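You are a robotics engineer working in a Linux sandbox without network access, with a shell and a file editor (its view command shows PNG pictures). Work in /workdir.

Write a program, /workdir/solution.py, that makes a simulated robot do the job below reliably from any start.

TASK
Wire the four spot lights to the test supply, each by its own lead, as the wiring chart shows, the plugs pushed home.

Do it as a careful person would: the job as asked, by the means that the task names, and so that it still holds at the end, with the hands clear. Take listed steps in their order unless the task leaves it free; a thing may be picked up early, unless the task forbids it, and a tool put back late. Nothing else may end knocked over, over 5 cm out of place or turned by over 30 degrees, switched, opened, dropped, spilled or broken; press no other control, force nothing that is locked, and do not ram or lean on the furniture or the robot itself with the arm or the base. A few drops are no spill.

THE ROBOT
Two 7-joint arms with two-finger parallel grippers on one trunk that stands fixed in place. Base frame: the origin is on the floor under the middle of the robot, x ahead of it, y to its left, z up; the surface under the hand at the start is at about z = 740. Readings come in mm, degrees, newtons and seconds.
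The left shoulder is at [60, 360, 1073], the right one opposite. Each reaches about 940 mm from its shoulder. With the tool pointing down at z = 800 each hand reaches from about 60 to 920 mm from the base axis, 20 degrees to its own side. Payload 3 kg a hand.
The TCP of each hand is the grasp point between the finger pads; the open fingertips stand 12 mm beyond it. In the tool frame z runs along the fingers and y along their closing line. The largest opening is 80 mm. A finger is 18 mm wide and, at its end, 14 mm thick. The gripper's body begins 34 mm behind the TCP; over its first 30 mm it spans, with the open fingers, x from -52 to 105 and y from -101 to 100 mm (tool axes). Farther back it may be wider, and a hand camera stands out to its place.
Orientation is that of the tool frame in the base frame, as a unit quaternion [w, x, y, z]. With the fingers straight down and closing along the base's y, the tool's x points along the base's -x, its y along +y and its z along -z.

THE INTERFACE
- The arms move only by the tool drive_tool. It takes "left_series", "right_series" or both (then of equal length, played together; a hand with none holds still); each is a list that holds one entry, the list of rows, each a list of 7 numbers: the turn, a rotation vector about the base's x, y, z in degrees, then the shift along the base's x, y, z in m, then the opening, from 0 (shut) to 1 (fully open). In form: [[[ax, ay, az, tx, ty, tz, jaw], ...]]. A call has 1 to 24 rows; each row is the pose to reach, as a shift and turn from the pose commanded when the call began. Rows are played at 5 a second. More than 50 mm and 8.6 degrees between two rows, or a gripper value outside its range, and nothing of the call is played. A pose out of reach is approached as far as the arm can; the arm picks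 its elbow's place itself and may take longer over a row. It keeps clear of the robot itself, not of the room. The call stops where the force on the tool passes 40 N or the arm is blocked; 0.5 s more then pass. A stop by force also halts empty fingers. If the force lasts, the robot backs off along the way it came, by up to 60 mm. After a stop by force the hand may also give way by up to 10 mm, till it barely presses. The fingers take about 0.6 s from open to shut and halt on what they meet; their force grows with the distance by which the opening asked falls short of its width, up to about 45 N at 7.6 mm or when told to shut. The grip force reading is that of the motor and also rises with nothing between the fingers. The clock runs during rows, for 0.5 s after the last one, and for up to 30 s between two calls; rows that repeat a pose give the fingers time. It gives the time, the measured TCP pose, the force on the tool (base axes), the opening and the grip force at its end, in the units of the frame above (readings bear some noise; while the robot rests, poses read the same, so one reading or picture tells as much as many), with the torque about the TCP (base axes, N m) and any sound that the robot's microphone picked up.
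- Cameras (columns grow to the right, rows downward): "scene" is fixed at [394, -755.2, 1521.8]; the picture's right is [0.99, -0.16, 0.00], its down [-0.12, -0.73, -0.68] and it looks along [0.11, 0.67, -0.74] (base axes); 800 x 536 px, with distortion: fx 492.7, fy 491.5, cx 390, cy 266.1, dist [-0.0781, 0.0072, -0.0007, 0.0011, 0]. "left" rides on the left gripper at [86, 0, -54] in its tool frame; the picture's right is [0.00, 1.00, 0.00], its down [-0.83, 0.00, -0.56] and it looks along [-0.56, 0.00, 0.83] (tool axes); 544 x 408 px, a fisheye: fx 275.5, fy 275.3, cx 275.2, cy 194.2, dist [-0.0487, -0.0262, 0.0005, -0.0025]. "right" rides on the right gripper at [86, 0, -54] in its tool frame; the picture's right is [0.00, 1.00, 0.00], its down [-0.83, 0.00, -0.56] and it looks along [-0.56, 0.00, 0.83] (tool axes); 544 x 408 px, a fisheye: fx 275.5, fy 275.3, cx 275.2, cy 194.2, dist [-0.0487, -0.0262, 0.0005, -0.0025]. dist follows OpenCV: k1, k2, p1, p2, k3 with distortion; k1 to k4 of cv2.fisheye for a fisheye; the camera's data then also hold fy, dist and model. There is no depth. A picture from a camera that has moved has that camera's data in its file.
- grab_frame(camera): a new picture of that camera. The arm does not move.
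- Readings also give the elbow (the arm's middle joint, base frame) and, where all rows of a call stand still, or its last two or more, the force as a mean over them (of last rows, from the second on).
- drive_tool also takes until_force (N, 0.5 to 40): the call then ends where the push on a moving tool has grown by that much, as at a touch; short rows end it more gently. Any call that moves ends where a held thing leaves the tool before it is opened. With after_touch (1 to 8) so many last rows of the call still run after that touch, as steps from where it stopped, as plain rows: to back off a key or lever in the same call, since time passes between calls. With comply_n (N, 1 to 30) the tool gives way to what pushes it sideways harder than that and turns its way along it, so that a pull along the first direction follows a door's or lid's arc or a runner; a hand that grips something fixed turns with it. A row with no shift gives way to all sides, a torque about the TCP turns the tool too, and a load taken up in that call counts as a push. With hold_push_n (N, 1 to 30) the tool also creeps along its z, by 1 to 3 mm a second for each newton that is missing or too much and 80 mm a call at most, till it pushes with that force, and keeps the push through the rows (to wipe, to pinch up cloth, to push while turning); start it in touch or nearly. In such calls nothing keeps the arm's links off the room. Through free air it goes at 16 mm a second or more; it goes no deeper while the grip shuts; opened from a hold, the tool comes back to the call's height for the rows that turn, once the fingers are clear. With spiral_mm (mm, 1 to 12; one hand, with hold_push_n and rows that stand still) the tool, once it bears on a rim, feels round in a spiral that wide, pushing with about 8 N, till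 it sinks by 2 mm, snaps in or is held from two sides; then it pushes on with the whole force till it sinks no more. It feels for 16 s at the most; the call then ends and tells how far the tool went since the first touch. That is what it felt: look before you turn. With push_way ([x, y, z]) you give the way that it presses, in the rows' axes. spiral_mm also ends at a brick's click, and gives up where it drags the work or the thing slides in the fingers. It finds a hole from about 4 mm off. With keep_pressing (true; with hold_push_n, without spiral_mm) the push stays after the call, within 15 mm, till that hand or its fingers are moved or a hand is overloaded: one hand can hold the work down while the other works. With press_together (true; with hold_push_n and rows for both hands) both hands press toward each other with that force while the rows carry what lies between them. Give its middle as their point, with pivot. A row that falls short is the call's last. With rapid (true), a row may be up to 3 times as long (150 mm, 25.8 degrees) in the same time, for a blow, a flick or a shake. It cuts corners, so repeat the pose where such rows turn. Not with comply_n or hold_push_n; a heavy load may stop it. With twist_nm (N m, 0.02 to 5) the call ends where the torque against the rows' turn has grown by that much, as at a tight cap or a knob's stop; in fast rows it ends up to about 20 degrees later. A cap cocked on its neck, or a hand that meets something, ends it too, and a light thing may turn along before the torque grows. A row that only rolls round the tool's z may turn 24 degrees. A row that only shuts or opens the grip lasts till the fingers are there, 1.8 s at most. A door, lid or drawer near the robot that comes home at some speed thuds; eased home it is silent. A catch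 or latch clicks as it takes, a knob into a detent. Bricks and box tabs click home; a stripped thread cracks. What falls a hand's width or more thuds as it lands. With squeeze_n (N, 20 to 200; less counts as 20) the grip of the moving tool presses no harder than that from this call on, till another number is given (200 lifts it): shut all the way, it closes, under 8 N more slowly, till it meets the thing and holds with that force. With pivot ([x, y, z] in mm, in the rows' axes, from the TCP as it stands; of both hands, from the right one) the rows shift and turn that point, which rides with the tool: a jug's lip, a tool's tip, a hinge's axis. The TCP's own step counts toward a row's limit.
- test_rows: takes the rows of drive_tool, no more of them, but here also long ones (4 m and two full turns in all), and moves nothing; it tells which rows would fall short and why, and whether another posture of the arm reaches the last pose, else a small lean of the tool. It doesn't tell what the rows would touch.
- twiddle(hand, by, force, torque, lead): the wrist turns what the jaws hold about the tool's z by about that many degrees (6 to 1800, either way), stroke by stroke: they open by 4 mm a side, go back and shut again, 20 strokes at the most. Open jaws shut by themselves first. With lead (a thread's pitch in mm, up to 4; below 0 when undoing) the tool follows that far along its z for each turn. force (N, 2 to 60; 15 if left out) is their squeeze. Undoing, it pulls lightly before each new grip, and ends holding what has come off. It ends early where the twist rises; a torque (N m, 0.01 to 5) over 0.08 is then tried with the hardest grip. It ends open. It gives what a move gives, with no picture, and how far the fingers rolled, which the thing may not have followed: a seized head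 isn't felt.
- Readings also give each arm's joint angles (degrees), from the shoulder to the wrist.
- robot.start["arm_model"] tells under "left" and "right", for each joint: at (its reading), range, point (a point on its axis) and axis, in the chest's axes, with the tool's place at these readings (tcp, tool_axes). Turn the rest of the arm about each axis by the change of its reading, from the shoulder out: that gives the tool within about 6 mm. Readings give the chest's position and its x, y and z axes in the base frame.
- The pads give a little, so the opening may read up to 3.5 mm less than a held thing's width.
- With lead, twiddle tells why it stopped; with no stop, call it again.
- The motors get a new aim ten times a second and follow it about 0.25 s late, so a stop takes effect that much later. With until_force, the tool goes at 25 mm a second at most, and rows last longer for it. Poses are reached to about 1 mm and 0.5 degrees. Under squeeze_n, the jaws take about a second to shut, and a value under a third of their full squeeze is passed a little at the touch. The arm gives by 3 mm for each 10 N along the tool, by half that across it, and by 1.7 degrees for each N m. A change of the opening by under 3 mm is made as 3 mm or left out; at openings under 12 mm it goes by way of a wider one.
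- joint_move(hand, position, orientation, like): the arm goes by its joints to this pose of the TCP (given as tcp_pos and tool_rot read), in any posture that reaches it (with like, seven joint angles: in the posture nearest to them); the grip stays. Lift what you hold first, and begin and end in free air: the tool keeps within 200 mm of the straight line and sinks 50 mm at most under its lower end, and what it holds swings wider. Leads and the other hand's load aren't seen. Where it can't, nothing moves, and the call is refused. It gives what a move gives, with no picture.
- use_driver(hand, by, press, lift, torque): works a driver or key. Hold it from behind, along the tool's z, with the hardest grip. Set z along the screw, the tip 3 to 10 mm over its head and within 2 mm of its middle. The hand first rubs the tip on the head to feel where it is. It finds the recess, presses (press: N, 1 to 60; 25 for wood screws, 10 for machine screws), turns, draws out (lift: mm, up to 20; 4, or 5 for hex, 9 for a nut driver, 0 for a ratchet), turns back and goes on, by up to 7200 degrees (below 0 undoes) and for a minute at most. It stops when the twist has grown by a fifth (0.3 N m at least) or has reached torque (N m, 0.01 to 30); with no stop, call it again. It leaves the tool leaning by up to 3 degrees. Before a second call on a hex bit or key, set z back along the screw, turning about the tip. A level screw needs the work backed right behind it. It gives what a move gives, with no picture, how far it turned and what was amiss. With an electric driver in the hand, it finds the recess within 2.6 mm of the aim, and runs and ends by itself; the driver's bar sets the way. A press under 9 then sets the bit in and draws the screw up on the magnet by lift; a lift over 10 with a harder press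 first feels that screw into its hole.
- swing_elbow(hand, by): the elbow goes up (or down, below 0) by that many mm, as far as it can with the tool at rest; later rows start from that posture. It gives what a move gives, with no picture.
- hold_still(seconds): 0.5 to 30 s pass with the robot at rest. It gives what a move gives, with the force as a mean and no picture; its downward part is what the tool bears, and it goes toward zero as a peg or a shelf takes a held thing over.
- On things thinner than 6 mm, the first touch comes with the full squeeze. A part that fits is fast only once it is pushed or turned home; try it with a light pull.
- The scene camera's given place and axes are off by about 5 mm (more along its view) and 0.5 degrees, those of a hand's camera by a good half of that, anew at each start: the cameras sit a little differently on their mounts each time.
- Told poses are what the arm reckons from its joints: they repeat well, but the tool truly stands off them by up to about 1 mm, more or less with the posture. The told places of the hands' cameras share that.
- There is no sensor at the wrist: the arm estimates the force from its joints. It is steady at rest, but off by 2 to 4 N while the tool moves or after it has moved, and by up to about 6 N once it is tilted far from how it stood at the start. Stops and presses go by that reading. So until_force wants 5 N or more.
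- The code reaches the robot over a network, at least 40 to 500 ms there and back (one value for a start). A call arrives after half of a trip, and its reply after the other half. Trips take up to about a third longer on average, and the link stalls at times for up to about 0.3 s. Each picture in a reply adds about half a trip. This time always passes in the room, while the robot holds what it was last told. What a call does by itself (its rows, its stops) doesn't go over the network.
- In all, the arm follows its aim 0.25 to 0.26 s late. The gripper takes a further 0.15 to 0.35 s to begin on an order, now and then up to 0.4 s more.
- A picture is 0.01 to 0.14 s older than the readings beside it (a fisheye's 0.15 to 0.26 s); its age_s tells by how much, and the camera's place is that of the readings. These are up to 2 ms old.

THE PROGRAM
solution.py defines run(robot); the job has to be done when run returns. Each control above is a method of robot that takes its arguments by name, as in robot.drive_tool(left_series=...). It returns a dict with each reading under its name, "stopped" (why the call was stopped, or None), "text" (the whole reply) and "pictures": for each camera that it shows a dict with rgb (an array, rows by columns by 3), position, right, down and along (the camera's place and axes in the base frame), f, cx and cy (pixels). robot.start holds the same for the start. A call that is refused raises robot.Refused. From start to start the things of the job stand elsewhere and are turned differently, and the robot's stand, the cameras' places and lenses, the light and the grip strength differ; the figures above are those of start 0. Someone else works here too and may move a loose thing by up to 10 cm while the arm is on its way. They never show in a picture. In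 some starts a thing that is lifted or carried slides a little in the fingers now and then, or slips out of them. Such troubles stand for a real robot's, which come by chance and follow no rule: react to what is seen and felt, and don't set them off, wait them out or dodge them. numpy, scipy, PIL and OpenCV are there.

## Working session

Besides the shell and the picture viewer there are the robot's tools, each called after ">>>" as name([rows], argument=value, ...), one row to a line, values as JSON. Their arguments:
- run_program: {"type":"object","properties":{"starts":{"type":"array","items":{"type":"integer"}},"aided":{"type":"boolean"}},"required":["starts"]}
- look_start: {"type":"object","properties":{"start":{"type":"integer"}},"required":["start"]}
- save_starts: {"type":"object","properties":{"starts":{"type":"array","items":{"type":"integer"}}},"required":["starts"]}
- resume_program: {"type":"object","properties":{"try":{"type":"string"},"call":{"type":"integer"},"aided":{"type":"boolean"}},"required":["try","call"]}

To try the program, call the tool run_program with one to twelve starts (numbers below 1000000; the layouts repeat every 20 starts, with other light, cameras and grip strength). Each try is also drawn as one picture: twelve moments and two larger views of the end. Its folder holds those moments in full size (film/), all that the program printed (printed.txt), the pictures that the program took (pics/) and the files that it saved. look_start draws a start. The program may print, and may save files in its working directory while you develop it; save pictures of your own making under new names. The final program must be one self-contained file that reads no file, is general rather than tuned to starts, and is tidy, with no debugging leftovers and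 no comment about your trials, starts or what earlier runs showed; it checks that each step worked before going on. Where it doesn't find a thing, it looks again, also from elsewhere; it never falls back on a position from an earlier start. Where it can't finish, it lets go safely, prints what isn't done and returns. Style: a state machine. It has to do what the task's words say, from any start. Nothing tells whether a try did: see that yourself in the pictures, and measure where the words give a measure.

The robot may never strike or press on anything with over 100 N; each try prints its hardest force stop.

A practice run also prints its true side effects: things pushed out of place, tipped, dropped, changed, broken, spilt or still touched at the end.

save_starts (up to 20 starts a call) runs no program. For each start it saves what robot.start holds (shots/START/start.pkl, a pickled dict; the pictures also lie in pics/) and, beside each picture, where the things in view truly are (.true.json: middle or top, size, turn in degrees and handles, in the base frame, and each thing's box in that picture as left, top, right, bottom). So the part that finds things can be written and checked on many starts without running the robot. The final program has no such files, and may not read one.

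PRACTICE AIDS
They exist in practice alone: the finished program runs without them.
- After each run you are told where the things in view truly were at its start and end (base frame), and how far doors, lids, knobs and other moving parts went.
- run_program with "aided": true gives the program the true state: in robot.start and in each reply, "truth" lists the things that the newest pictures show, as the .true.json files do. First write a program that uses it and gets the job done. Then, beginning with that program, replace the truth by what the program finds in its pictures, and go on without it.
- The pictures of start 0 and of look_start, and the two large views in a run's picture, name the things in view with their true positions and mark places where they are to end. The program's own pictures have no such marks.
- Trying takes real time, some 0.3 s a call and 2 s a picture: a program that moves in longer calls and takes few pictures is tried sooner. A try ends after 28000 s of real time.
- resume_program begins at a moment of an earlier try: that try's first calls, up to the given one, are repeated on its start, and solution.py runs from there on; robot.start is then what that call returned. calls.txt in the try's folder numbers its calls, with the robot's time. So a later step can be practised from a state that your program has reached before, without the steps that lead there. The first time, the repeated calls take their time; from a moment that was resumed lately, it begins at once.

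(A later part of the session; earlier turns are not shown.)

```bash
cd /workdir && wc -l p1.py p2.py p3.py dbg.py && cat p3.py
```

```text
  411 p1.py
  138 p2.py
  554 p3.py
   20 dbg.py
 1123 total


# ---------------------------------------------------------------- grasps

# An upright block on the table: half is half of its length and width.
Box = namedtuple("Box", "centre heading half top")

# A way to hold a plug: the tool's turn from the plug's heading, its tilt, the plug's centre in
# the tool frame, the opening to come with, the gap once shut, and how much it is disliked.
Hold = namedtuple("Hold", "turn tilt centre opening gap cost")
Grasp = namedtuple("Grasp", "cost plug hold pose")

WORK_TILT = 20.0
HOVER = 45.0
CARRY_Z = SOCKET_Z + 32.0
FREE_Z = TABLE_Z + 145.0
HIGH_Z = TABLE_Z + 205.0


def by_the_sides(turn, ahead, below, gap, cost):
    centre = np.array([ahead, 0.0, -below]) @ tool_axes(Pose(None, 0.0, WORK_TILT))
    return Hold(turn, WORK_TILT, tuple(centre), 25.0, gap, cost)


# Holds that leave the pin free: low or above the neighbouring cables, forward or farther back.
PLUGGING = [by_the_sides(0.0, ahead, below, (11.5, 15.0), cost + more)
            for ahead, cost in ((4.5, 0.0), (11.0, 1.5)) for below, more in ((10.0, 0.0), (13.5, 1.0))]

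# Holds for moving a plug to a better place. Pinched by its ends, above the pin and the relief,
# it can be taken from the very foot of a housing, where the hand is too wide for any other hold.
MOVING = ([Hold(turn + skew, tilt, (0.0, 0.0, 15.9), 38.0, (24.0, 29.5), 1.0 + abs(tilt) / 12.0 + (skew / 7.0) ** 2)
           for turn in (-90.0, 90.0) for skew in (-15.0, -7.0, 0.0, 7.0, 15.0) for tilt in (-22, 20, 30, 41, 47)]
          + [by_the_sides(turn, 0.0, 11.0, (11.5, 15.0), 2.0) for turn in (0.0, 180.0)]
          + [by_the_sides(0.0, 26.0, 10.0, (1.0, 9.0), 5.0), by_the_sides(180.0, -18.0, 10.0, (1.0, 9.0), 5.0)])


def hand_points(opening):
    """Points on the outside of the fingers, the gripper's body and the camera, in the tool frame."""
    fingers = [(x, side * (opening / 2.0 + y), z) for side in (-1, 1) for x in (-9, 0, 9)
               for y, z in ((0, 12), (7, 12), (14, 12), (14, 0), (26, -8), (26, -22))]
    body = [(side * x, y, z) for side in (-1, 1) for x, z in ((21, -35), (32, -65), (32, -100))
            for y in np.linspace(-102, 102, 18)]
    camera = [(x, y, z) for y in (-22, -11, 0, 11, 22)
              for x, z in ((-53, -41), (-53, -88), (79, -60), (90, -55), (101, -50), (114, -68))]
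    return np.array(fingers + body + camera, float)


def clearance(points, boxes):
    """The least distance of the points from the boxes."""
    return min(np.maximum((abs((points - box.centre) @ attitude(box.heading))[:, :2] - box.half).max(1),
                          points[:, 2] - box.top).min() for box in boxes)


def holding_pose(centre, held, heading, tilt):
    """The pose that brings a point of the tool frame to a centre."""
    return Pose(centre - tool_axes(Pose(None, heading, tilt)) @ held, heading, tilt)


def backed(pose, distance):
    """The pose drawn back along the fingers."""
    return shifted(pose, -distance * tool_axes(pose)[:, 2])


def room_at(pose, opening, boxes):
    """The hand's least distance from the boxes on its way in to a pose."""
    outline = hand_points(opening) @ tool_axes(pose).T
    return clearance(np.vstack([backed(pose, back).position + outline for back in (0.0, 10.0, HOVER)]), boxes)


def plan_grasps(plug, holds, boxes, hand):
    """The grasps of a plug that keep clear of the boxes; other leads in the way add to the cost."""
    others = foreign(plug.view, plug.colour)
    top = grid(plug.centre + 9.0 * UP, along(plug.heading), along(plug.heading + 90.0), np.arange(-14, 21), [-4, 0, 4])
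    covered = plug.view.sample(others, top).mean()
    grasps = []
    for hold in holds:
        pose = holding_pose(plug.centre, hold.centre, wrap(plug.heading + hold.turn, MID_HEADING * hand.side), hold.tilt)
        if not hand.can_take(backed(pose, HOVER)):
            continue
        axes = tool_axes(pose)
        room = room_at(pose, hold.opening, boxes)
        if room < 2.0:
            continue
        track = np.arange(hold.gap[1] / 2.0 + 1.0, hold.opening / 2.0 + 14.0, 2.0)
        tips = grid(pose.position + 12.0 * axes[:, 2], axes[:, 0], axes[:, 1], range(-9, 10, 2), np.r_[track, -track])
        clutter = (plug.view.sample(others, tips) * (0.15 + ramp(tips[..., 2] - TABLE_Z, 8.0, 4.0))).mean()
        cost = hold.cost + 50.0 * clutter + 25.0 * covered * (hold.gap[0] > 10.0) + 0.6 * max(0.0, 7.0 - room)
        grasps.append(Grasp(cost + axes[0, 2], plug, hold, pose))
    return grasps


def free_spots(views, row, start, anchor):
    """Places for a plug, best first: bare, near the row and the start, and hardly farther from the anchor."""
    outs, lefts = np.arange(70.0, 330.0, 2.0), row.local(start)[1] + np.arange(-170.0, 171.0, 2.0)
    points = grid(row.point(0.0, 0.0, TABLE_Z + 4.0), -row.inward, row.left, outs, lefts)
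    taken = np.max([view.sample(sure, points) for view in views for sure in view.colours.values()], axis=0)
    taken[np.linalg.norm(points - start, axis=2) < 16.0] = 0.0
    taken += 0.15 * ~np.any([view.shows(points) for view in views], axis=0)
    stretch = np.linalg.norm(points - anchor, axis=2) - np.linalg.norm(start - anchor)
    cost = (12.0 * cv2.blur(taken, (27, 29)) + 12.0 * cv2.blur(taken, (25, 11)) + 0.006 * outs[:, None]
            + 0.008 * np.linalg.norm(points - start, axis=2) + 0.015 * np.maximum(stretch, 0.0))
    usable = np.flatnonzero((outs > 120.0) & (outs < 290.0))[::3]
    return points[usable, ::3].reshape(-1, 3)[np.argsort(cost[usable, ::3], axis=None)] + 7.0 * UP


# ---------------------------------------------------------------- the job

class State(Enum):
    NEXT_ROUND = auto()
    SURVEY = auto()
    READ_CHART = auto()
    CLEAR = auto()
    CHOOSE = auto()
    APPROACH = auto()
    GRASP = auto()
    SET_DOWN = auto()
    CARRY = auto()
    INSERT = auto()
    RELEASE = auto()
    VERIFY = auto()
    RECOVER = auto()
    FINISH = auto()
    DONE = auto()


MAX_PICKS = 12
MAX_SETBACKS = 30
MAX_PROUD = 2.3

# From where the plugs are sought: out from the row, outward from its middle, the tool's turn.
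LOOKOUTS = [(170.0, 0.0, 90.0), (170.0, -110.0, 90.0), (170.0, 110.0, 90.0), (90.0, 0.0, 180.0), (230.0, 0.0, 150.0)]


class Station:
    """A hand and the row of sockets that it serves."""

    def __init__(self, name, hand, housing, scan):
        self.name = name
        self.hand = hand
        self.housing = housing
        self.scan = scan
        self.row = None
        self.pictures = []
        self.sockets = {}
        self.seated = set()
        self.picks = Counter()
        self.failed = []

    def open_leads(self):
        return [colour for colour in self.sockets if colour not in self.seated and self.picks[colour] < MAX_PICKS]

    def housing_box(self):
        row, housing = self.row, self.housing
        half = housing.depth / 2.0, row.offsets[0] + housing.overhang
        return Box(row.point(-half[0], 0.0, 0.0), row.heading, half, TABLE_Z + housing.height)

    def plug_boxes(self):
        return [Box(self.row.sockets[self.sockets[colour]] - 17.0 * self.row.inward, self.row.heading,
                    (17.0, 7.0), SOCKET_Z + 7.0) for colour in self.seated]


class Job:
    """The state machine. The agenda lists rounds of work, each for one station."""

    def __init__(self, robot):
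        self.robot = robot
        self.supply = Station("supply", Hand(robot, "left"), SUPPLY, (40.0, 170.0))
        self.lamps = Station("lamp", Hand(robot, "right"), LAMPS, (-330.0, -200.0))
        self.agenda = [(self.supply, State.SURVEY), (self.lamps, State.SURVEY), (self.lamps, State.READ_CHART),
                       (self.lamps, State.CLEAR), (self.supply, State.CHOOSE), (self.lamps, State.CHOOSE),
                       (self.lamps, State.VERIFY), (self.supply, State.VERIFY)]
        self.station, self.other, self.round = self.lamps, self.supply, State.NEXT_ROUND
        self.tries = 0
        self.setbacks = 0
        self.views = []
        self.plugs = []
        self.laid = None
        self.plan = None
        self.held = None

    @property
    def hand(self):
        return self.station.hand

    @property
    def row(self):
        return self.station.row

    def run(self):
        state = State.NEXT_ROUND
        while state is not State.DONE:
            log("==", state.name, self.station.name, self.plan and self.plan.plug.colour)  #DBG
            try:
                state = getattr(self, state.name.lower())()
            except (Setback, self.robot.Refused) as setback:
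                log("!! SETBACK in", state.name, setback)  #DBG
                print(f"{state.name.lower()}: {setback}")
                self.setbacks += 1
                state = State.RECOVER if self.setbacks < MAX_SETBACKS else State.FINISH

    # ------------------------------------------------------------ states

    def next_round(self):
        if not self.agenda:
            return State.FINISH
        if self.agenda[0][0] is not self.station:
            self.park(self.hand)
            self.station, self.other = self.other, self.station
        self.round = self.agenda.pop(0)[1]
        self.tries = 0
        return self.round

    def survey(self):
        """Find the station's sockets, first from afar and then closely from several sides."""
        station, hand, side = self.station, self.hand, self.hand.side
        self.tries += 1
        if self.tries > 4:
            return State.FINISH
        x, outward = ((480.0, 0.0), (400.0, -50.0), (520.0, 90.0), (450.0, -130.0))[self.tries - 1]
        views = [self.look_from(Pose(np.array([x, y + side * outward, TABLE_Z + 180.0]), side * 180.0, -10.0))
                 for y in station.scan]
        guesses = guess_rows(views, station.housing, self.other.row)
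        if not guesses:
            raise Setback(f"no {station.name} sockets in sight")
        row = guesses[0]
        aside = 0.45 * side * row.offsets[0]
        close = [self.look_from(Pose(row.point(70.0, left, TABLE_Z + 130.0), row.heading + side * 180.0, -15.0))
                 for left in (-aside, aside)]
        if not any(np.linalg.norm(guess.middle - row.middle) < 20.0 for guess in guess_rows(close, station.housing)):
            raise Setback(f"the {station.name} sockets are not where they seemed")
        for left, height, turn, tilt in ((0.0, 140.0, 90.0, 15.0), (aside, 95.0, 0.0, 30.0), (-aside, 95.0, 0.0, 30.0)):
            close.append(self.look_from(Pose(row.point(135.0, left, TABLE_Z + height), row.heading + side * turn, tilt)))
        fit = calibrate([view.picture for view in close], row)
        if fit is None:
            raise Setback(f"the views of the {station.name} sockets disagree")
        station.row, hand.mount = fit
        station.pictures = [view.picture for view in views + close[:2]]
        hand.travel(Pose(row.point(135.0, 0.0, HIGH_Z), row.heading + side * 90.0, 10.0))
        return State.NEXT_ROUND

    def read_chart(self):
        """Tell from the chart and the lamps which socket each end of each lead belongs in."""
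        hand, row = self.hand, self.row
        self.tries += 1
        if self.tries > 4:
            return State.FINISH
        out, left = ((95.0, 140.0), (120.0, 60.0), (70.0, 200.0), (130.0, -20.0))[self.tries - 1]
        view = self.look_from(Pose(row.point(out, left, TABLE_Z + 280.0), row.heading + hand.side * 180.0, -40.0))
        self.station.pictures.append(view.picture)
        chart = read_chart(view, row)
        finishes = read_lamps([View(picture, hand.mount) for picture in self.station.pictures], row)
        if chart is None or finishes is None:
            raise Setback("the chart or the lamps could not be read")
        for output, (colour, finish) in enumerate(chart):
            self.supply.sockets[colour] = output
            self.lamps.sockets[colour] = finishes.index(finish)
        log("chart", chart, finishes)  #DBG
        return State.NEXT_ROUND

    def clear(self):
        """Move plugs away from the foot of the lamps, where their leads could push them into a gap."""
        plugs = [plug for plug in self.search() if self.row.local(plug.centre)[0] < 35.0]
        self.plan = self.best_grasp(plugs, MOVING)
        return State.APPROACH if self.plan else State.NEXT_ROUND

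    def choose(self):
        """Choose the plug just laid down, or else the one nearest the sockets, whose lead sweeps over no other."""
        row, colours = self.row, self.station.open_leads()
        if not colours:
            return State.NEXT_ROUND
        plugs = sorted(self.search(), key=lambda plug: (plug.colour != self.laid, row.local(plug.centre)[0]))
        grasps = [grasp for grasp in map(self.grasp_for, plugs) if grasp]
        if not grasps:
            self.station.picks.update(3 * colours)
            raise Setback("no plug in sight can be taken")
        self.plan = min(grasps, key=lambda grasp: max(grasp.cost, 12.0))
        if self.plan.hold in PLUGGING:
            socket = row.sockets[self.station.sockets[self.plan.plug.colour]]
            beneath = [plug for plug in plugs if row.local(plug.centre)[0] < 100.0 and plug.colour != self.plan.plug.colour
                       and self.hand.side * (plug.centre - socket) @ row.left < 25.0]
            self.plan = self.best_grasp(beneath, MOVING, 15.0) or self.plan
        return State.APPROACH

    def approach(self):
        """Hover over the plug, look again and plan anew; hover again if that asks for another hold."""
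        hand, planned, colour = self.hand, self.plan, self.plan.plug.colour
        self.station.picks[colour] += 1
        hand.opening = planned.hold.opening
        hover = self.hover_over(planned.pose)
        view = hand.look()
        near = grid(planned.plug.centre + 3.0 * UP, along(0), along(90), np.arange(-60, 61), np.arange(-60, 61))
        seen = [plug for name in HUES for plug in find_plugs(view, name, near) if self.row.local(plug.centre)[0] > 4.0]
        self.plugs = seen + [plug for plug in self.plugs if plug.colour not in {p.colour for p in seen}]
        again = [plug for plug in seen if plug.colour == colour and np.linalg.norm(plug.centre - planned.plug.centre) < 30.0]
        log("hover", [(p.centre.round(1).tolist(), round(wrap(p.heading)), round(p.misfit, 2), (p.centre - planned.plug.centre).round(1).tolist(), near_truth(p.colour, p.centre)) for p in again])  #DBG
        if not again:
            raise Setback(f"the {colour} plug is not where it was")
        self.plan = self.grasp_for(again[0], planned.hold in PLUGGING) or planned
        if self.plan is planned:
            raise Setback(f"no room at the {colour} plug")
        hold, pose = self.plan.hold, self.plan.pose
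        if (hold.tilt, hold.opening) == (planned.hold.tilt, planned.hold.opening) and abs(pose.heading - hover.heading) < 30.0:
            hand.go(backed(pose, 24.0))
            return State.GRASP
        if self.station.picks[colour] >= MAX_PICKS:
            raise Setback(f"no steady plan for the {colour} plug")
        return State.APPROACH

    def grasp(self):
        self.take_hold()
        return State.CARRY if self.plan.hold in PLUGGING else State.SET_DOWN

    def set_down(self):
        """Lay the held plug on a free spot, pointing to the hand's own side."""
        hand, row, (_, plug, hold, _), side = self.hand, self.row, self.plan, self.hand.side
        heading = wrap(row.heading + side * 95.0 + hold.turn, MID_HEADING * side)
        heading = np.clip(heading, MID_HEADING * side - HEADING_SWING, MID_HEADING * side + HEADING_SWING)
        boxes = self.fixed_boxes()
        for spot in free_spots(self.views, row, plug.centre, self.other.row.point(100.0, 0.0, TABLE_Z)):
            down = holding_pose(spot, self.held, heading, hold.tilt if hold.turn % 180.0 == 0.0 else 0.0)
            later = holding_pose(spot - 4.0 * UP, PLUGGING[0].centre, row.heading + side * 100.0, WORK_TILT)
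            if min(room_at(down, hold.opening, boxes), room_at(later, PLUGGING[0].opening, boxes)) > 12.0:
                break
        log("spot", np.round(row.local(spot)).tolist())  #DBG
        lift = max(hand.position[2], down.position[2] + 30.0)
        self.carry_through(raised(hand.pose, lift), raised(down, lift))
        hand.move(down, step=10.0, until_force=TOUCH_FORCE)
        self.let_go()
        self.laid = plug.colour
        return self.round

    def carry(self):
        """Bring the plug in front of its socket and see how it sits in the fingers."""
        hand, row, colour = self.hand, self.row, self.plan.plug.colour
        seat = self.seat()
        self.carry_through(raised(hand.pose, CARRY_Z), *(raised(shifted(seat, -out * row.inward), CARRY_Z) for out in (110.0, 60.0)))
        slid = fit_held(hand.look(), colour, hand.position + hand.axes @ self.held, hand.pose.heading)
        if slid is None:
            raise Setback(f"the {colour} plug sits badly in the fingers")
        before = shifted(self.seat(), -(PIN_LENGTH + 6.0) * row.inward)
        self.carry_through(raised(before, CARRY_Z), before, step=12.0)
        return State.INSERT

    def insert(self):
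        """Push the plug straight home; if the pin bears on the rim, feel for the hole."""
        hand, row, seat = self.hand, self.row, self.seat()
        for force, spiral in ((22.0, 0.0), (25.0, 4.0), (28.0, 8.0)):
            snapped = False
            if spiral:
                hand.drive([[0.0] * 6] * 3, hold_push_n=10.0, spiral_mm=spiral, push_way=row.inward.tolist())
                snapped = hand.heard("snap")
            short = (seat.position - hand.position) @ row.inward
            hand.move(shifted(hand.pose if spiral else shifted(seat, -short * row.inward), (short + 18.0) * row.inward),
                      step=2.0, until_force=force)
            self.check_grip()
            short = (seat.position - hand.position) @ row.inward
            log("short %.1f" % short)  #DBG
            if snapped or hand.heard("snap") or short < 1.5:
                return State.RELEASE
        raise Setback(f"the {self.plan.plug.colour} plug does not go in")

    def release(self):
        self.station.seated.add(self.plan.plug.colour)
        self.let_go()
        return self.round

    def verify(self):
        """Look at every plug of the station once more, and go back to those that have come out."""
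        self.hand.travel(self.lookout(*LOOKOUTS[0]))
        for colour in sorted(self.station.seated, key=self.station.sockets.get):
            state = self.inspect(colour)
            if state:
                return state
        if self.station.open_leads():
            self.agenda = [(self.station, State.CHOOSE), (self.lamps, State.VERIFY), (self.supply, State.VERIFY)]
        return State.NEXT_ROUND

    def recover(self):
        """Get clear after a setback, laying down what the hand holds, and take the round up again."""
        hand, grasp = self.hand, self.plan
        hand.take(self.robot.hold_still(seconds=0.5))
        if grasp:
            self.station.failed.append((grasp.plug.colour, grasp.hold))
        if self.held is not None and hand.gap > grasp.hold.gap[0] and self.tries_left():
            hand.move(shifted(hand.pose, -25.0 * self.row.inward), step=8.0, until_force=PULL_FORCE)
            return State.SET_DOWN
        self.let_go()
        return self.round

    def finish(self):
        for step in (self.let_go, lambda: self.park(self.hand)):
            try:
                step()
            except (Setback, self.robot.Refused) as setback:
                print(setback)
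        missing = [f"the {colour} lead at the {station.name}" for station in (self.supply, self.lamps)
                   for colour in HUES if colour not in station.seated]
        print("Not plugged in: " + ", ".join(missing) if missing else "All four lamps are wired as the chart shows.")
        log("END t", self.hand.reply["t"], "setbacks", self.setbacks, dict(self.supply.picks), dict(self.lamps.picks), missing)  #DBG
        return State.DONE

    # ------------------------------------------------------------ looking

    def tries_left(self):
        self.tries += 1
        return self.tries % 3 != 0

    def look_from(self, pose):
        self.hand.go(pose)
        return self.hand.look()

    def lookout(self, out, outward, turn):
        row, side = self.row, self.hand.side
        place = row.point(out, side * (outward + row.offsets[0] - 75.0), HIGH_Z)
        return Pose(place, row.heading + side * turn, WORK_TILT if turn < 120.0 else 0.0)

    def search(self):
        """Look over the table, from more places if need be, for this station's end of each open lead."""
        hand, row, side = self.hand, self.row, self.hand.side
        area = grid(row.point(0.0, 0.0, LYING_Z + 3.0), -row.inward, side * row.left, np.arange(370), np.arange(-330, 330))
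        divide = (self.supply.row.middle + self.lamps.row.middle) / 2.0
        colours = self.station.open_leads()

        def merit(plug):
            outward = side * (plug.centre - divide) @ row.left
            return outward > 0.0 or plug.colour in self.other.seated, plug.misfit < SURE_MISFIT, outward - 2000.0 * plug.misfit

        self.plan, self.views, found = None, [], []
        hand.opening = 25.0
        for place in LOOKOUTS:
            hand.travel(self.lookout(*place))
            self.views.append(hand.look())
            found += [plug for colour in colours for plug in find_plugs(self.views[-1], colour, area)
                      if row.local(plug.centre)[0] > 4.0]
            self.plugs = distinct(found)
            ends = [max((plug for plug in self.plugs if plug.colour == colour), key=merit, default=None) for colour in colours]
            ends = [plug for plug in ends if plug]
            log("found", [(p.colour, np.round(row.local(p.centre)[:2]).tolist(), round(wrap(p.heading)), round(p.misfit, 2), near_truth(p.colour, p.centre)) for p in self.plugs])  #DBG
            if sum(all(merit(plug)[:2]) for plug in ends) == len(colours):
                break
        return [plug for plug in ends if merit(plug)[0]] or ends

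    def inspect(self, colour):
        """Look at a plug in its socket. If it stands proud, take hold of it and return the state that pushes it."""
        hand, row, side, index = self.hand, self.row, self.hand.side, self.station.sockets[colour]
        for out in (50.0, 100.0):
            pose = Pose(row.point(out, row.offsets[index] - side * 50.0, FREE_Z), row.heading + side * 90.0, WORK_TILT)
            view = self.look_from(pose)
            proud = fit_seated(view, colour, row, index)
            if proud is not None and proud < MAX_PROUD:
                return None
        self.station.seated.discard(colour)
        if proud is None or self.station.picks[colour] >= MAX_PICKS:
            return None
        self.station.picks[colour] += 1
        hold = PLUGGING[0]
        plug = Plug(colour, row.sockets[index] - (PLUG_HALF[0] + proud) * row.inward, row.heading, 0.0, view)
        self.plan = Grasp(0.0, plug, hold, holding_pose(plug.centre, hold.centre, row.heading, hold.tilt))
        hand.opening = hold.opening
        self.hover_over(self.plan.pose)
        self.take_hold()
        return State.INSERT

    # ------------------------------------------------------------ planning

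    def fixed_boxes(self):
        return [box for station in (self.supply, self.lamps) for box in (station.housing_box(), *station.plug_boxes())]

    def best_grasp(self, plugs, holds, limit=np.inf):
        """The easiest grasp, preferring the hand's present attitude and holds that have not failed."""
        now, reach, grasps = self.hand.pose, (PLUG_HALF[0] + PIN_LENGTH, PLUG_HALF[1]), []
        for plug in plugs:
            loose = [Box(other.centre, other.heading, reach, LYING_Z + PLUG_HALF[2])
                     for other in self.plugs if other.colour != plug.colour]
            for grasp in plan_grasps(plug, holds, self.fixed_boxes() + loose, self.hand):
                change = abs(grasp.pose.heading - now.heading) + 3.0 * abs(grasp.pose.tilt - now.tilt)
                failed = sum(2.0 if hold == grasp.hold else 1.0 for colour, hold in self.station.failed
                             if colour == plug.colour and hold.tilt == grasp.hold.tilt and abs(hold.turn - grasp.hold.turn) < 45.0)
                dislike = 1.2 * failed + change / (60.0 if self.plan else 300.0)
                grasps.append(grasp._replace(cost=grasp.cost + dislike))
        best = min((grasp for grasp in grasps if grasp.cost < limit), key=lambda grasp: grasp.cost, default=None)
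        if best and self.plan: log("plan", best.plug.colour, "cost %.1f" % best.cost, best.hold.turn, best.hold.tilt, np.round(best.hold.centre).tolist())  #DBG
        return best

    def grasp_for(self, plug, to_plug_in=True):
        """A grasp to plug the plug in with, if there is a good one, else one to move it first."""
        if not to_plug_in:
            return self.best_grasp([plug], MOVING)
        return self.best_grasp([plug], PLUGGING, 6.0) or self.best_grasp([plug], MOVING + PLUGGING)

    def seat(self):
        """The tool's pose when the held plug is home."""
        row = self.row
        centre = row.sockets[self.station.sockets[self.plan.plug.colour]] - PLUG_HALF[0] * row.inward
        return holding_pose(centre, self.held, row.heading, WORK_TILT)

    # ------------------------------------------------------------ handling

    def above(self, pose):
        """A pose in free air over this one, not so near the robot that the elbow would have to fold too far."""
        out = self.row.local(pose.position)[0] if self.row else 0.0
        return raised(shifted(pose, max(out - 150.0, 0.0) * along(0)), max(FREE_Z, pose.position[2]))

    def hover_over(self, pose):
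        """Come down to a hover short of a pose, with the camera in front of the housing."""
        hand, hover = self.hand, backed(pose, HOVER)
        out = self.row.local(hover.position + tool_axes(hover) @ CAMERA)[0]
        hover = shifted(hover, min(out - 8.0, 0.0) * self.row.inward)
        rise = [self.above(hand.pose)] if hand.position[2] < FREE_Z - 5.0 else []
        hand.go(*rise, self.above(hover), hover)
        return hover

    def take_hold(self):
        """Come down on the plug, shut the fingers and note where it sits in them."""
        hand, (_, plug, hold, pose) = self.hand, self.plan
        hand.move(pose, step=8.0, until_force=TOUCH_FORCE)
        if np.linalg.norm(hand.position - pose.position) > 4.5:
            raise Setback(f"the fingers did not get down to the {plug.colour} plug")
        hand.grip(0.0)
        self.check_grip()
        self.held = (plug.centre - hand.position) @ hand.axes * [1.0, 0.0, 1.0]

    def check_grip(self):
        low, high = self.plan.hold.gap
        if not low < self.hand.gap < high:
            raise Setback(f"the {self.plan.plug.colour} plug is not properly between the fingers")

    def carry_through(self, *stations, **options):
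        """Carry the plug; once its lead is plugged in, stop if that pulls."""
        if self.plan.plug.colour in self.other.seated:
            options["until_force"] = PULL_FORCE
        arrived = self.hand.move(*stations, **options)
        self.check_grip()
        if not arrived:
            raise Setback(f"the {self.plan.plug.colour} plug could not be carried")

    def let_go(self):
        """Open the fingers a little and rise into free air."""
        hand = self.hand
        if self.plan and hand.opening == 0.0:
            hand.grip(max(self.plan.hold.opening, hand.gap + 8.0))
        self.plan = self.held = None
        if hand.position[2] < FREE_Z - 5.0:
            back = backed(hand.pose, 30.0)
            hand.move(back, self.above(back), step=25.0)

    @staticmethod
    def park(hand):
        place = np.array([400.0, 420.0 if hand.side > 0 else -560.0, TABLE_Z + 260.0])
        hand.travel(Pose(place, hand.side * 90.0, 10.0))


def run(robot):
    Job(robot).run()
```

```bash
cd /workdir && cat p2.py && cat dbg.py && cat build.py
```

```text
# ---------------------------------------------------------------- hands

class Setback(Exception):
    """A step did not work out."""


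# The tool's place, the heading of its camera side, and how far its fingers lean that way.
Pose = namedtuple("Pose", "position heading tilt")


SHOULDER = np.array([60.0, 360.0, 1073.0])
CAMERA = np.array([86.0, 0.0, -54.0])

# The headings that the left wrist can take; the right one's are mirrored.
MID_HEADING = 100.0
HEADING_SWING = 135.0

TOUCH_FORCE = 8.0
PULL_FORCE = 14.0


def tool_axes(pose):
    return attitude(pose.heading, pose.tilt) * [1.0, -1.0, -1.0]


def shifted(pose, shift):
    return pose._replace(position=pose.position + shift)


def raised(pose, z):
    return pose._replace(position=np.array([*pose.position[:2], z]))


def between(start, end, step):
    """Poses from start (left out) to end, at most a step and 7.5 degrees apart."""
    turn = np.hypot(end.heading - start.heading, end.tilt - start.tilt)
    count = max(1, int(np.ceil(max(np.linalg.norm(end.position - start.position) / step, turn / 7.5))))
    return [Pose(*(a + (b - a) * k / count for a, b in zip(start, end))) for k in range(1, count + 1)]


class Hand:
    """One arm with its gripper and camera. side is +1 for the left and -1 for the right."""

    def __init__(self, robot, name):
        self.robot = robot
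        self.name = name
        self.side = 1 if name == "left" else -1
        self.shoulder = SHOULDER * [1.0, self.side, 1.0]
        self.mount = np.zeros(6)
        self.opening = 80.0
        self.take(robot.start)

    def take(self, reply):
        """Take over the readings of a reply."""
        self.reply = reply
        self.position = np.array(reply[self.name + "_tcp_pos"], float)
        self.axes = Rotation.from_quat(np.roll(reply[self.name + "_tool_rot"], -1)).as_matrix()
        self.aim = self.position, Rotation.from_matrix(self.axes)
        self.gap = reply[self.name + "_finger_gap"]
        self.joints = np.array(reply[self.name + "_joint angles"], float)
        heading = wrap(np.degrees(np.arctan2(self.axes[0, 1], -self.axes[1, 1])), 110.0 * self.side)
        self.pose = Pose(self.position, heading, np.degrees(np.arcsin(self.axes[2, 0])))

    def heard(self, sound):
        return any(sound in line for line in self.reply["text"].splitlines() if line.startswith("heard"))

    def is_at(self, pose):
        askew = Rotation.from_matrix(self.axes.T @ tool_axes(pose)).magnitude()
        return np.linalg.norm(self.position - pose.position) < 3.5 and askew < np.radians(2.5)

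    def can_take(self, pose):
        """Whether a low pose is within the turn of the wrist and the fold of the elbow."""
        wrist = pose.position - 210.0 * tool_axes(pose)[:, 2] - self.shoulder
        return abs(pose.heading - MID_HEADING * self.side) <= HEADING_SWING and np.hypot(*wrist[:2]) > 240.0

    def drive(self, rows, **options):
        rows = [[*map(float, row), float(self.opening / 80.0)] for row in rows]
        self.take(self.robot.drive_tool(**{self.name + "_series": [rows]}, **options))
        trace(self, options)  #DBG

    def move(self, *stations, step=40.0, **options):
        """Go through the stations; tells whether the last one was reached without a stop."""
        path = [pose for start, end in zip((self.pose, *stations), stations) for pose in between(start, end, step)]
        for first in range(0, len(path), 24):
            part = path[first:first + 24]
            place, turn = self.aim
            self.drive([[*(Rotation.from_matrix(tool_axes(pose)) * turn.inv()).as_rotvec(degrees=True),
                         *(pose.position - place) / 1000.0] for pose in part], **options)
            if self.reply["stopped"] or not self.is_at(part[-1]):
                return False
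            self.aim = (self.position + part[-1].position) / 2.0, self.aim[1]
        return True

    def go(self, *stations, **options):
        if not self.move(*stations, **options):
            raise Setback(f"the {self.name} hand did not get through")

    def grip(self, opening):
        """Set the fingers' opening with the tool at rest."""
        self.opening = opening
        aim = self.aim
        self.drive([[0.0] * 6] * 2)
        if not self.reply["stopped"]:
            self.aim = aim

    def at_ease(self):
        """Whether the elbow stands well out to its side and the wrist has not flipped over."""
        reach, elbow = self.position - self.shoulder, self.reply[self.name + "_elbow"] - self.shoulder
        aside = self.side * np.cross(reach, elbow)[2] / np.hypot(*reach[:2])
        return 60.0 < aside < 300.0 and self.joints[1] > 0.0 and self.joints[5] > 8.0 and abs(self.joints[4]) < 110.0

    def travel(self, pose):
        """Go to a pose high in free air and arrive at ease, if need be by a move of the joints.

        With the elbow out, neither the shoulder nor the wrist comes near the straight pose in which it winds up.
        """
        reach = pose.position - self.shoulder
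        swing = -self.side * np.degrees(np.arctan2(reach[1], reach[0]))
        easy = np.array([swing - 100.0, 38.0, 110.0, 150.0, -55.0, 65.0, swing + self.side * pose.heading - 135.0])
        if self.joints[5] < 8.0 or abs(self.joints[4]) > 140.0:
            self.move(self.pose._replace(position=pose.position))
        elif self.move(pose) and self.at_ease():
            return
        if self.reply["stopped"] and "force" in self.reply["stopped"]:
            raise Setback(f"the {self.name} hand met something")
        turn = np.roll(Rotation.from_matrix(tool_axes(pose)).as_quat(), 1)
        self.take(self.robot.joint_move(hand=self.name, position=pose.position.tolist(),
                                        orientation=turn.tolist(), like=easy.tolist()))
        trace(self, "joint_move")  #DBG
        if not self.is_at(pose):
            self.go(pose)

    def look(self):
        reply = self.robot.grab_frame(camera=self.name)
        shot(self, reply)  #DBG
        return View(reply["pictures"][self.name], self.mount)
import time as _time, pickle as _pickle
_T0=_time.time(); _N=[0]; TRUTH={}
np.set_printoptions(linewidth=200,suppress=True,legacy='1.25') if np.__version__[0]=='2' else np.set_printoptions(linewidth=200,suppress=True)
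def log(*a):
    with open('log.txt','a') as f: print(*a,file=f)
def trace(h,o):
    r=h.reply; st=r['stopped']
    if st: st='TOUCH' if 'as much as was asked' in st else st[:110]
    ex=[l for l in r['text'].split('\n') if l.startswith(('heard','the '))]
    log('  .%s t%.0f'%(h.name[0],r['t']),h.position.round(1).tolist(),'h%.1f t%.1f'%h.pose[1:],'F',np.round(r[h.name+'_force']).astype(int).tolist(),'g',h.gap,'j',h.joints.round().astype(int).tolist(),'e%.0f'%(h.side*np.cross(h.position-h.shoulder,r[h.name+'_elbow']-h.shoulder)[2]/np.hypot(*(h.position-h.shoulder)[:2])),o or '',st or '',ex or '')
def shot(h,r):
    _N[0]+=1; p=r['pictures'][h.name]; T=r.get('truth')
    if T is not None:
        T=T['things'] if isinstance(T,dict) else T; TRUTH['now']=[t for t in T if 'plug' in t['name']]
    with open('v%03d.pkl'%_N[0],'wb') as f: _pickle.dump(dict(picture=p,mount=h.mount,hand=h.name,pos=h.position,axes=h.axes,gap=h.gap,truth=T),f)
    log('  shot',_N[0],h.name)
def near_truth(colour,c):
    P=[t for t in TRUTH.get('now',[]) if t['name'].startswith(colour)]
    if not P: return ''
    t=min(P,key=lambda t:np.linalg.norm(np.array(t['centre'])-c)); return 'T%s%s'%(str((np.array(t['centre'])-c).round(1).tolist()).replace(' ',''),'' if t['tilt']==90 else ' tilt%s'%t['tilt'])
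import sys
dbg=len(sys.argv)>1 and sys.argv[1]=='dbg'
parts=sys.argv[2:] or ['p1.py','p2.py','p3.py']
s=''.join(open(f).read() for f in parts)
if dbg: s+='\n\n'+open('dbg.py').read()
else: s=''.join(l for l in s.splitlines(True) if '#DBG' not in l)
open('solution.py','w').write(s); compile(s,'solution.py','exec'); print(len(s.splitlines()),'lines')
```

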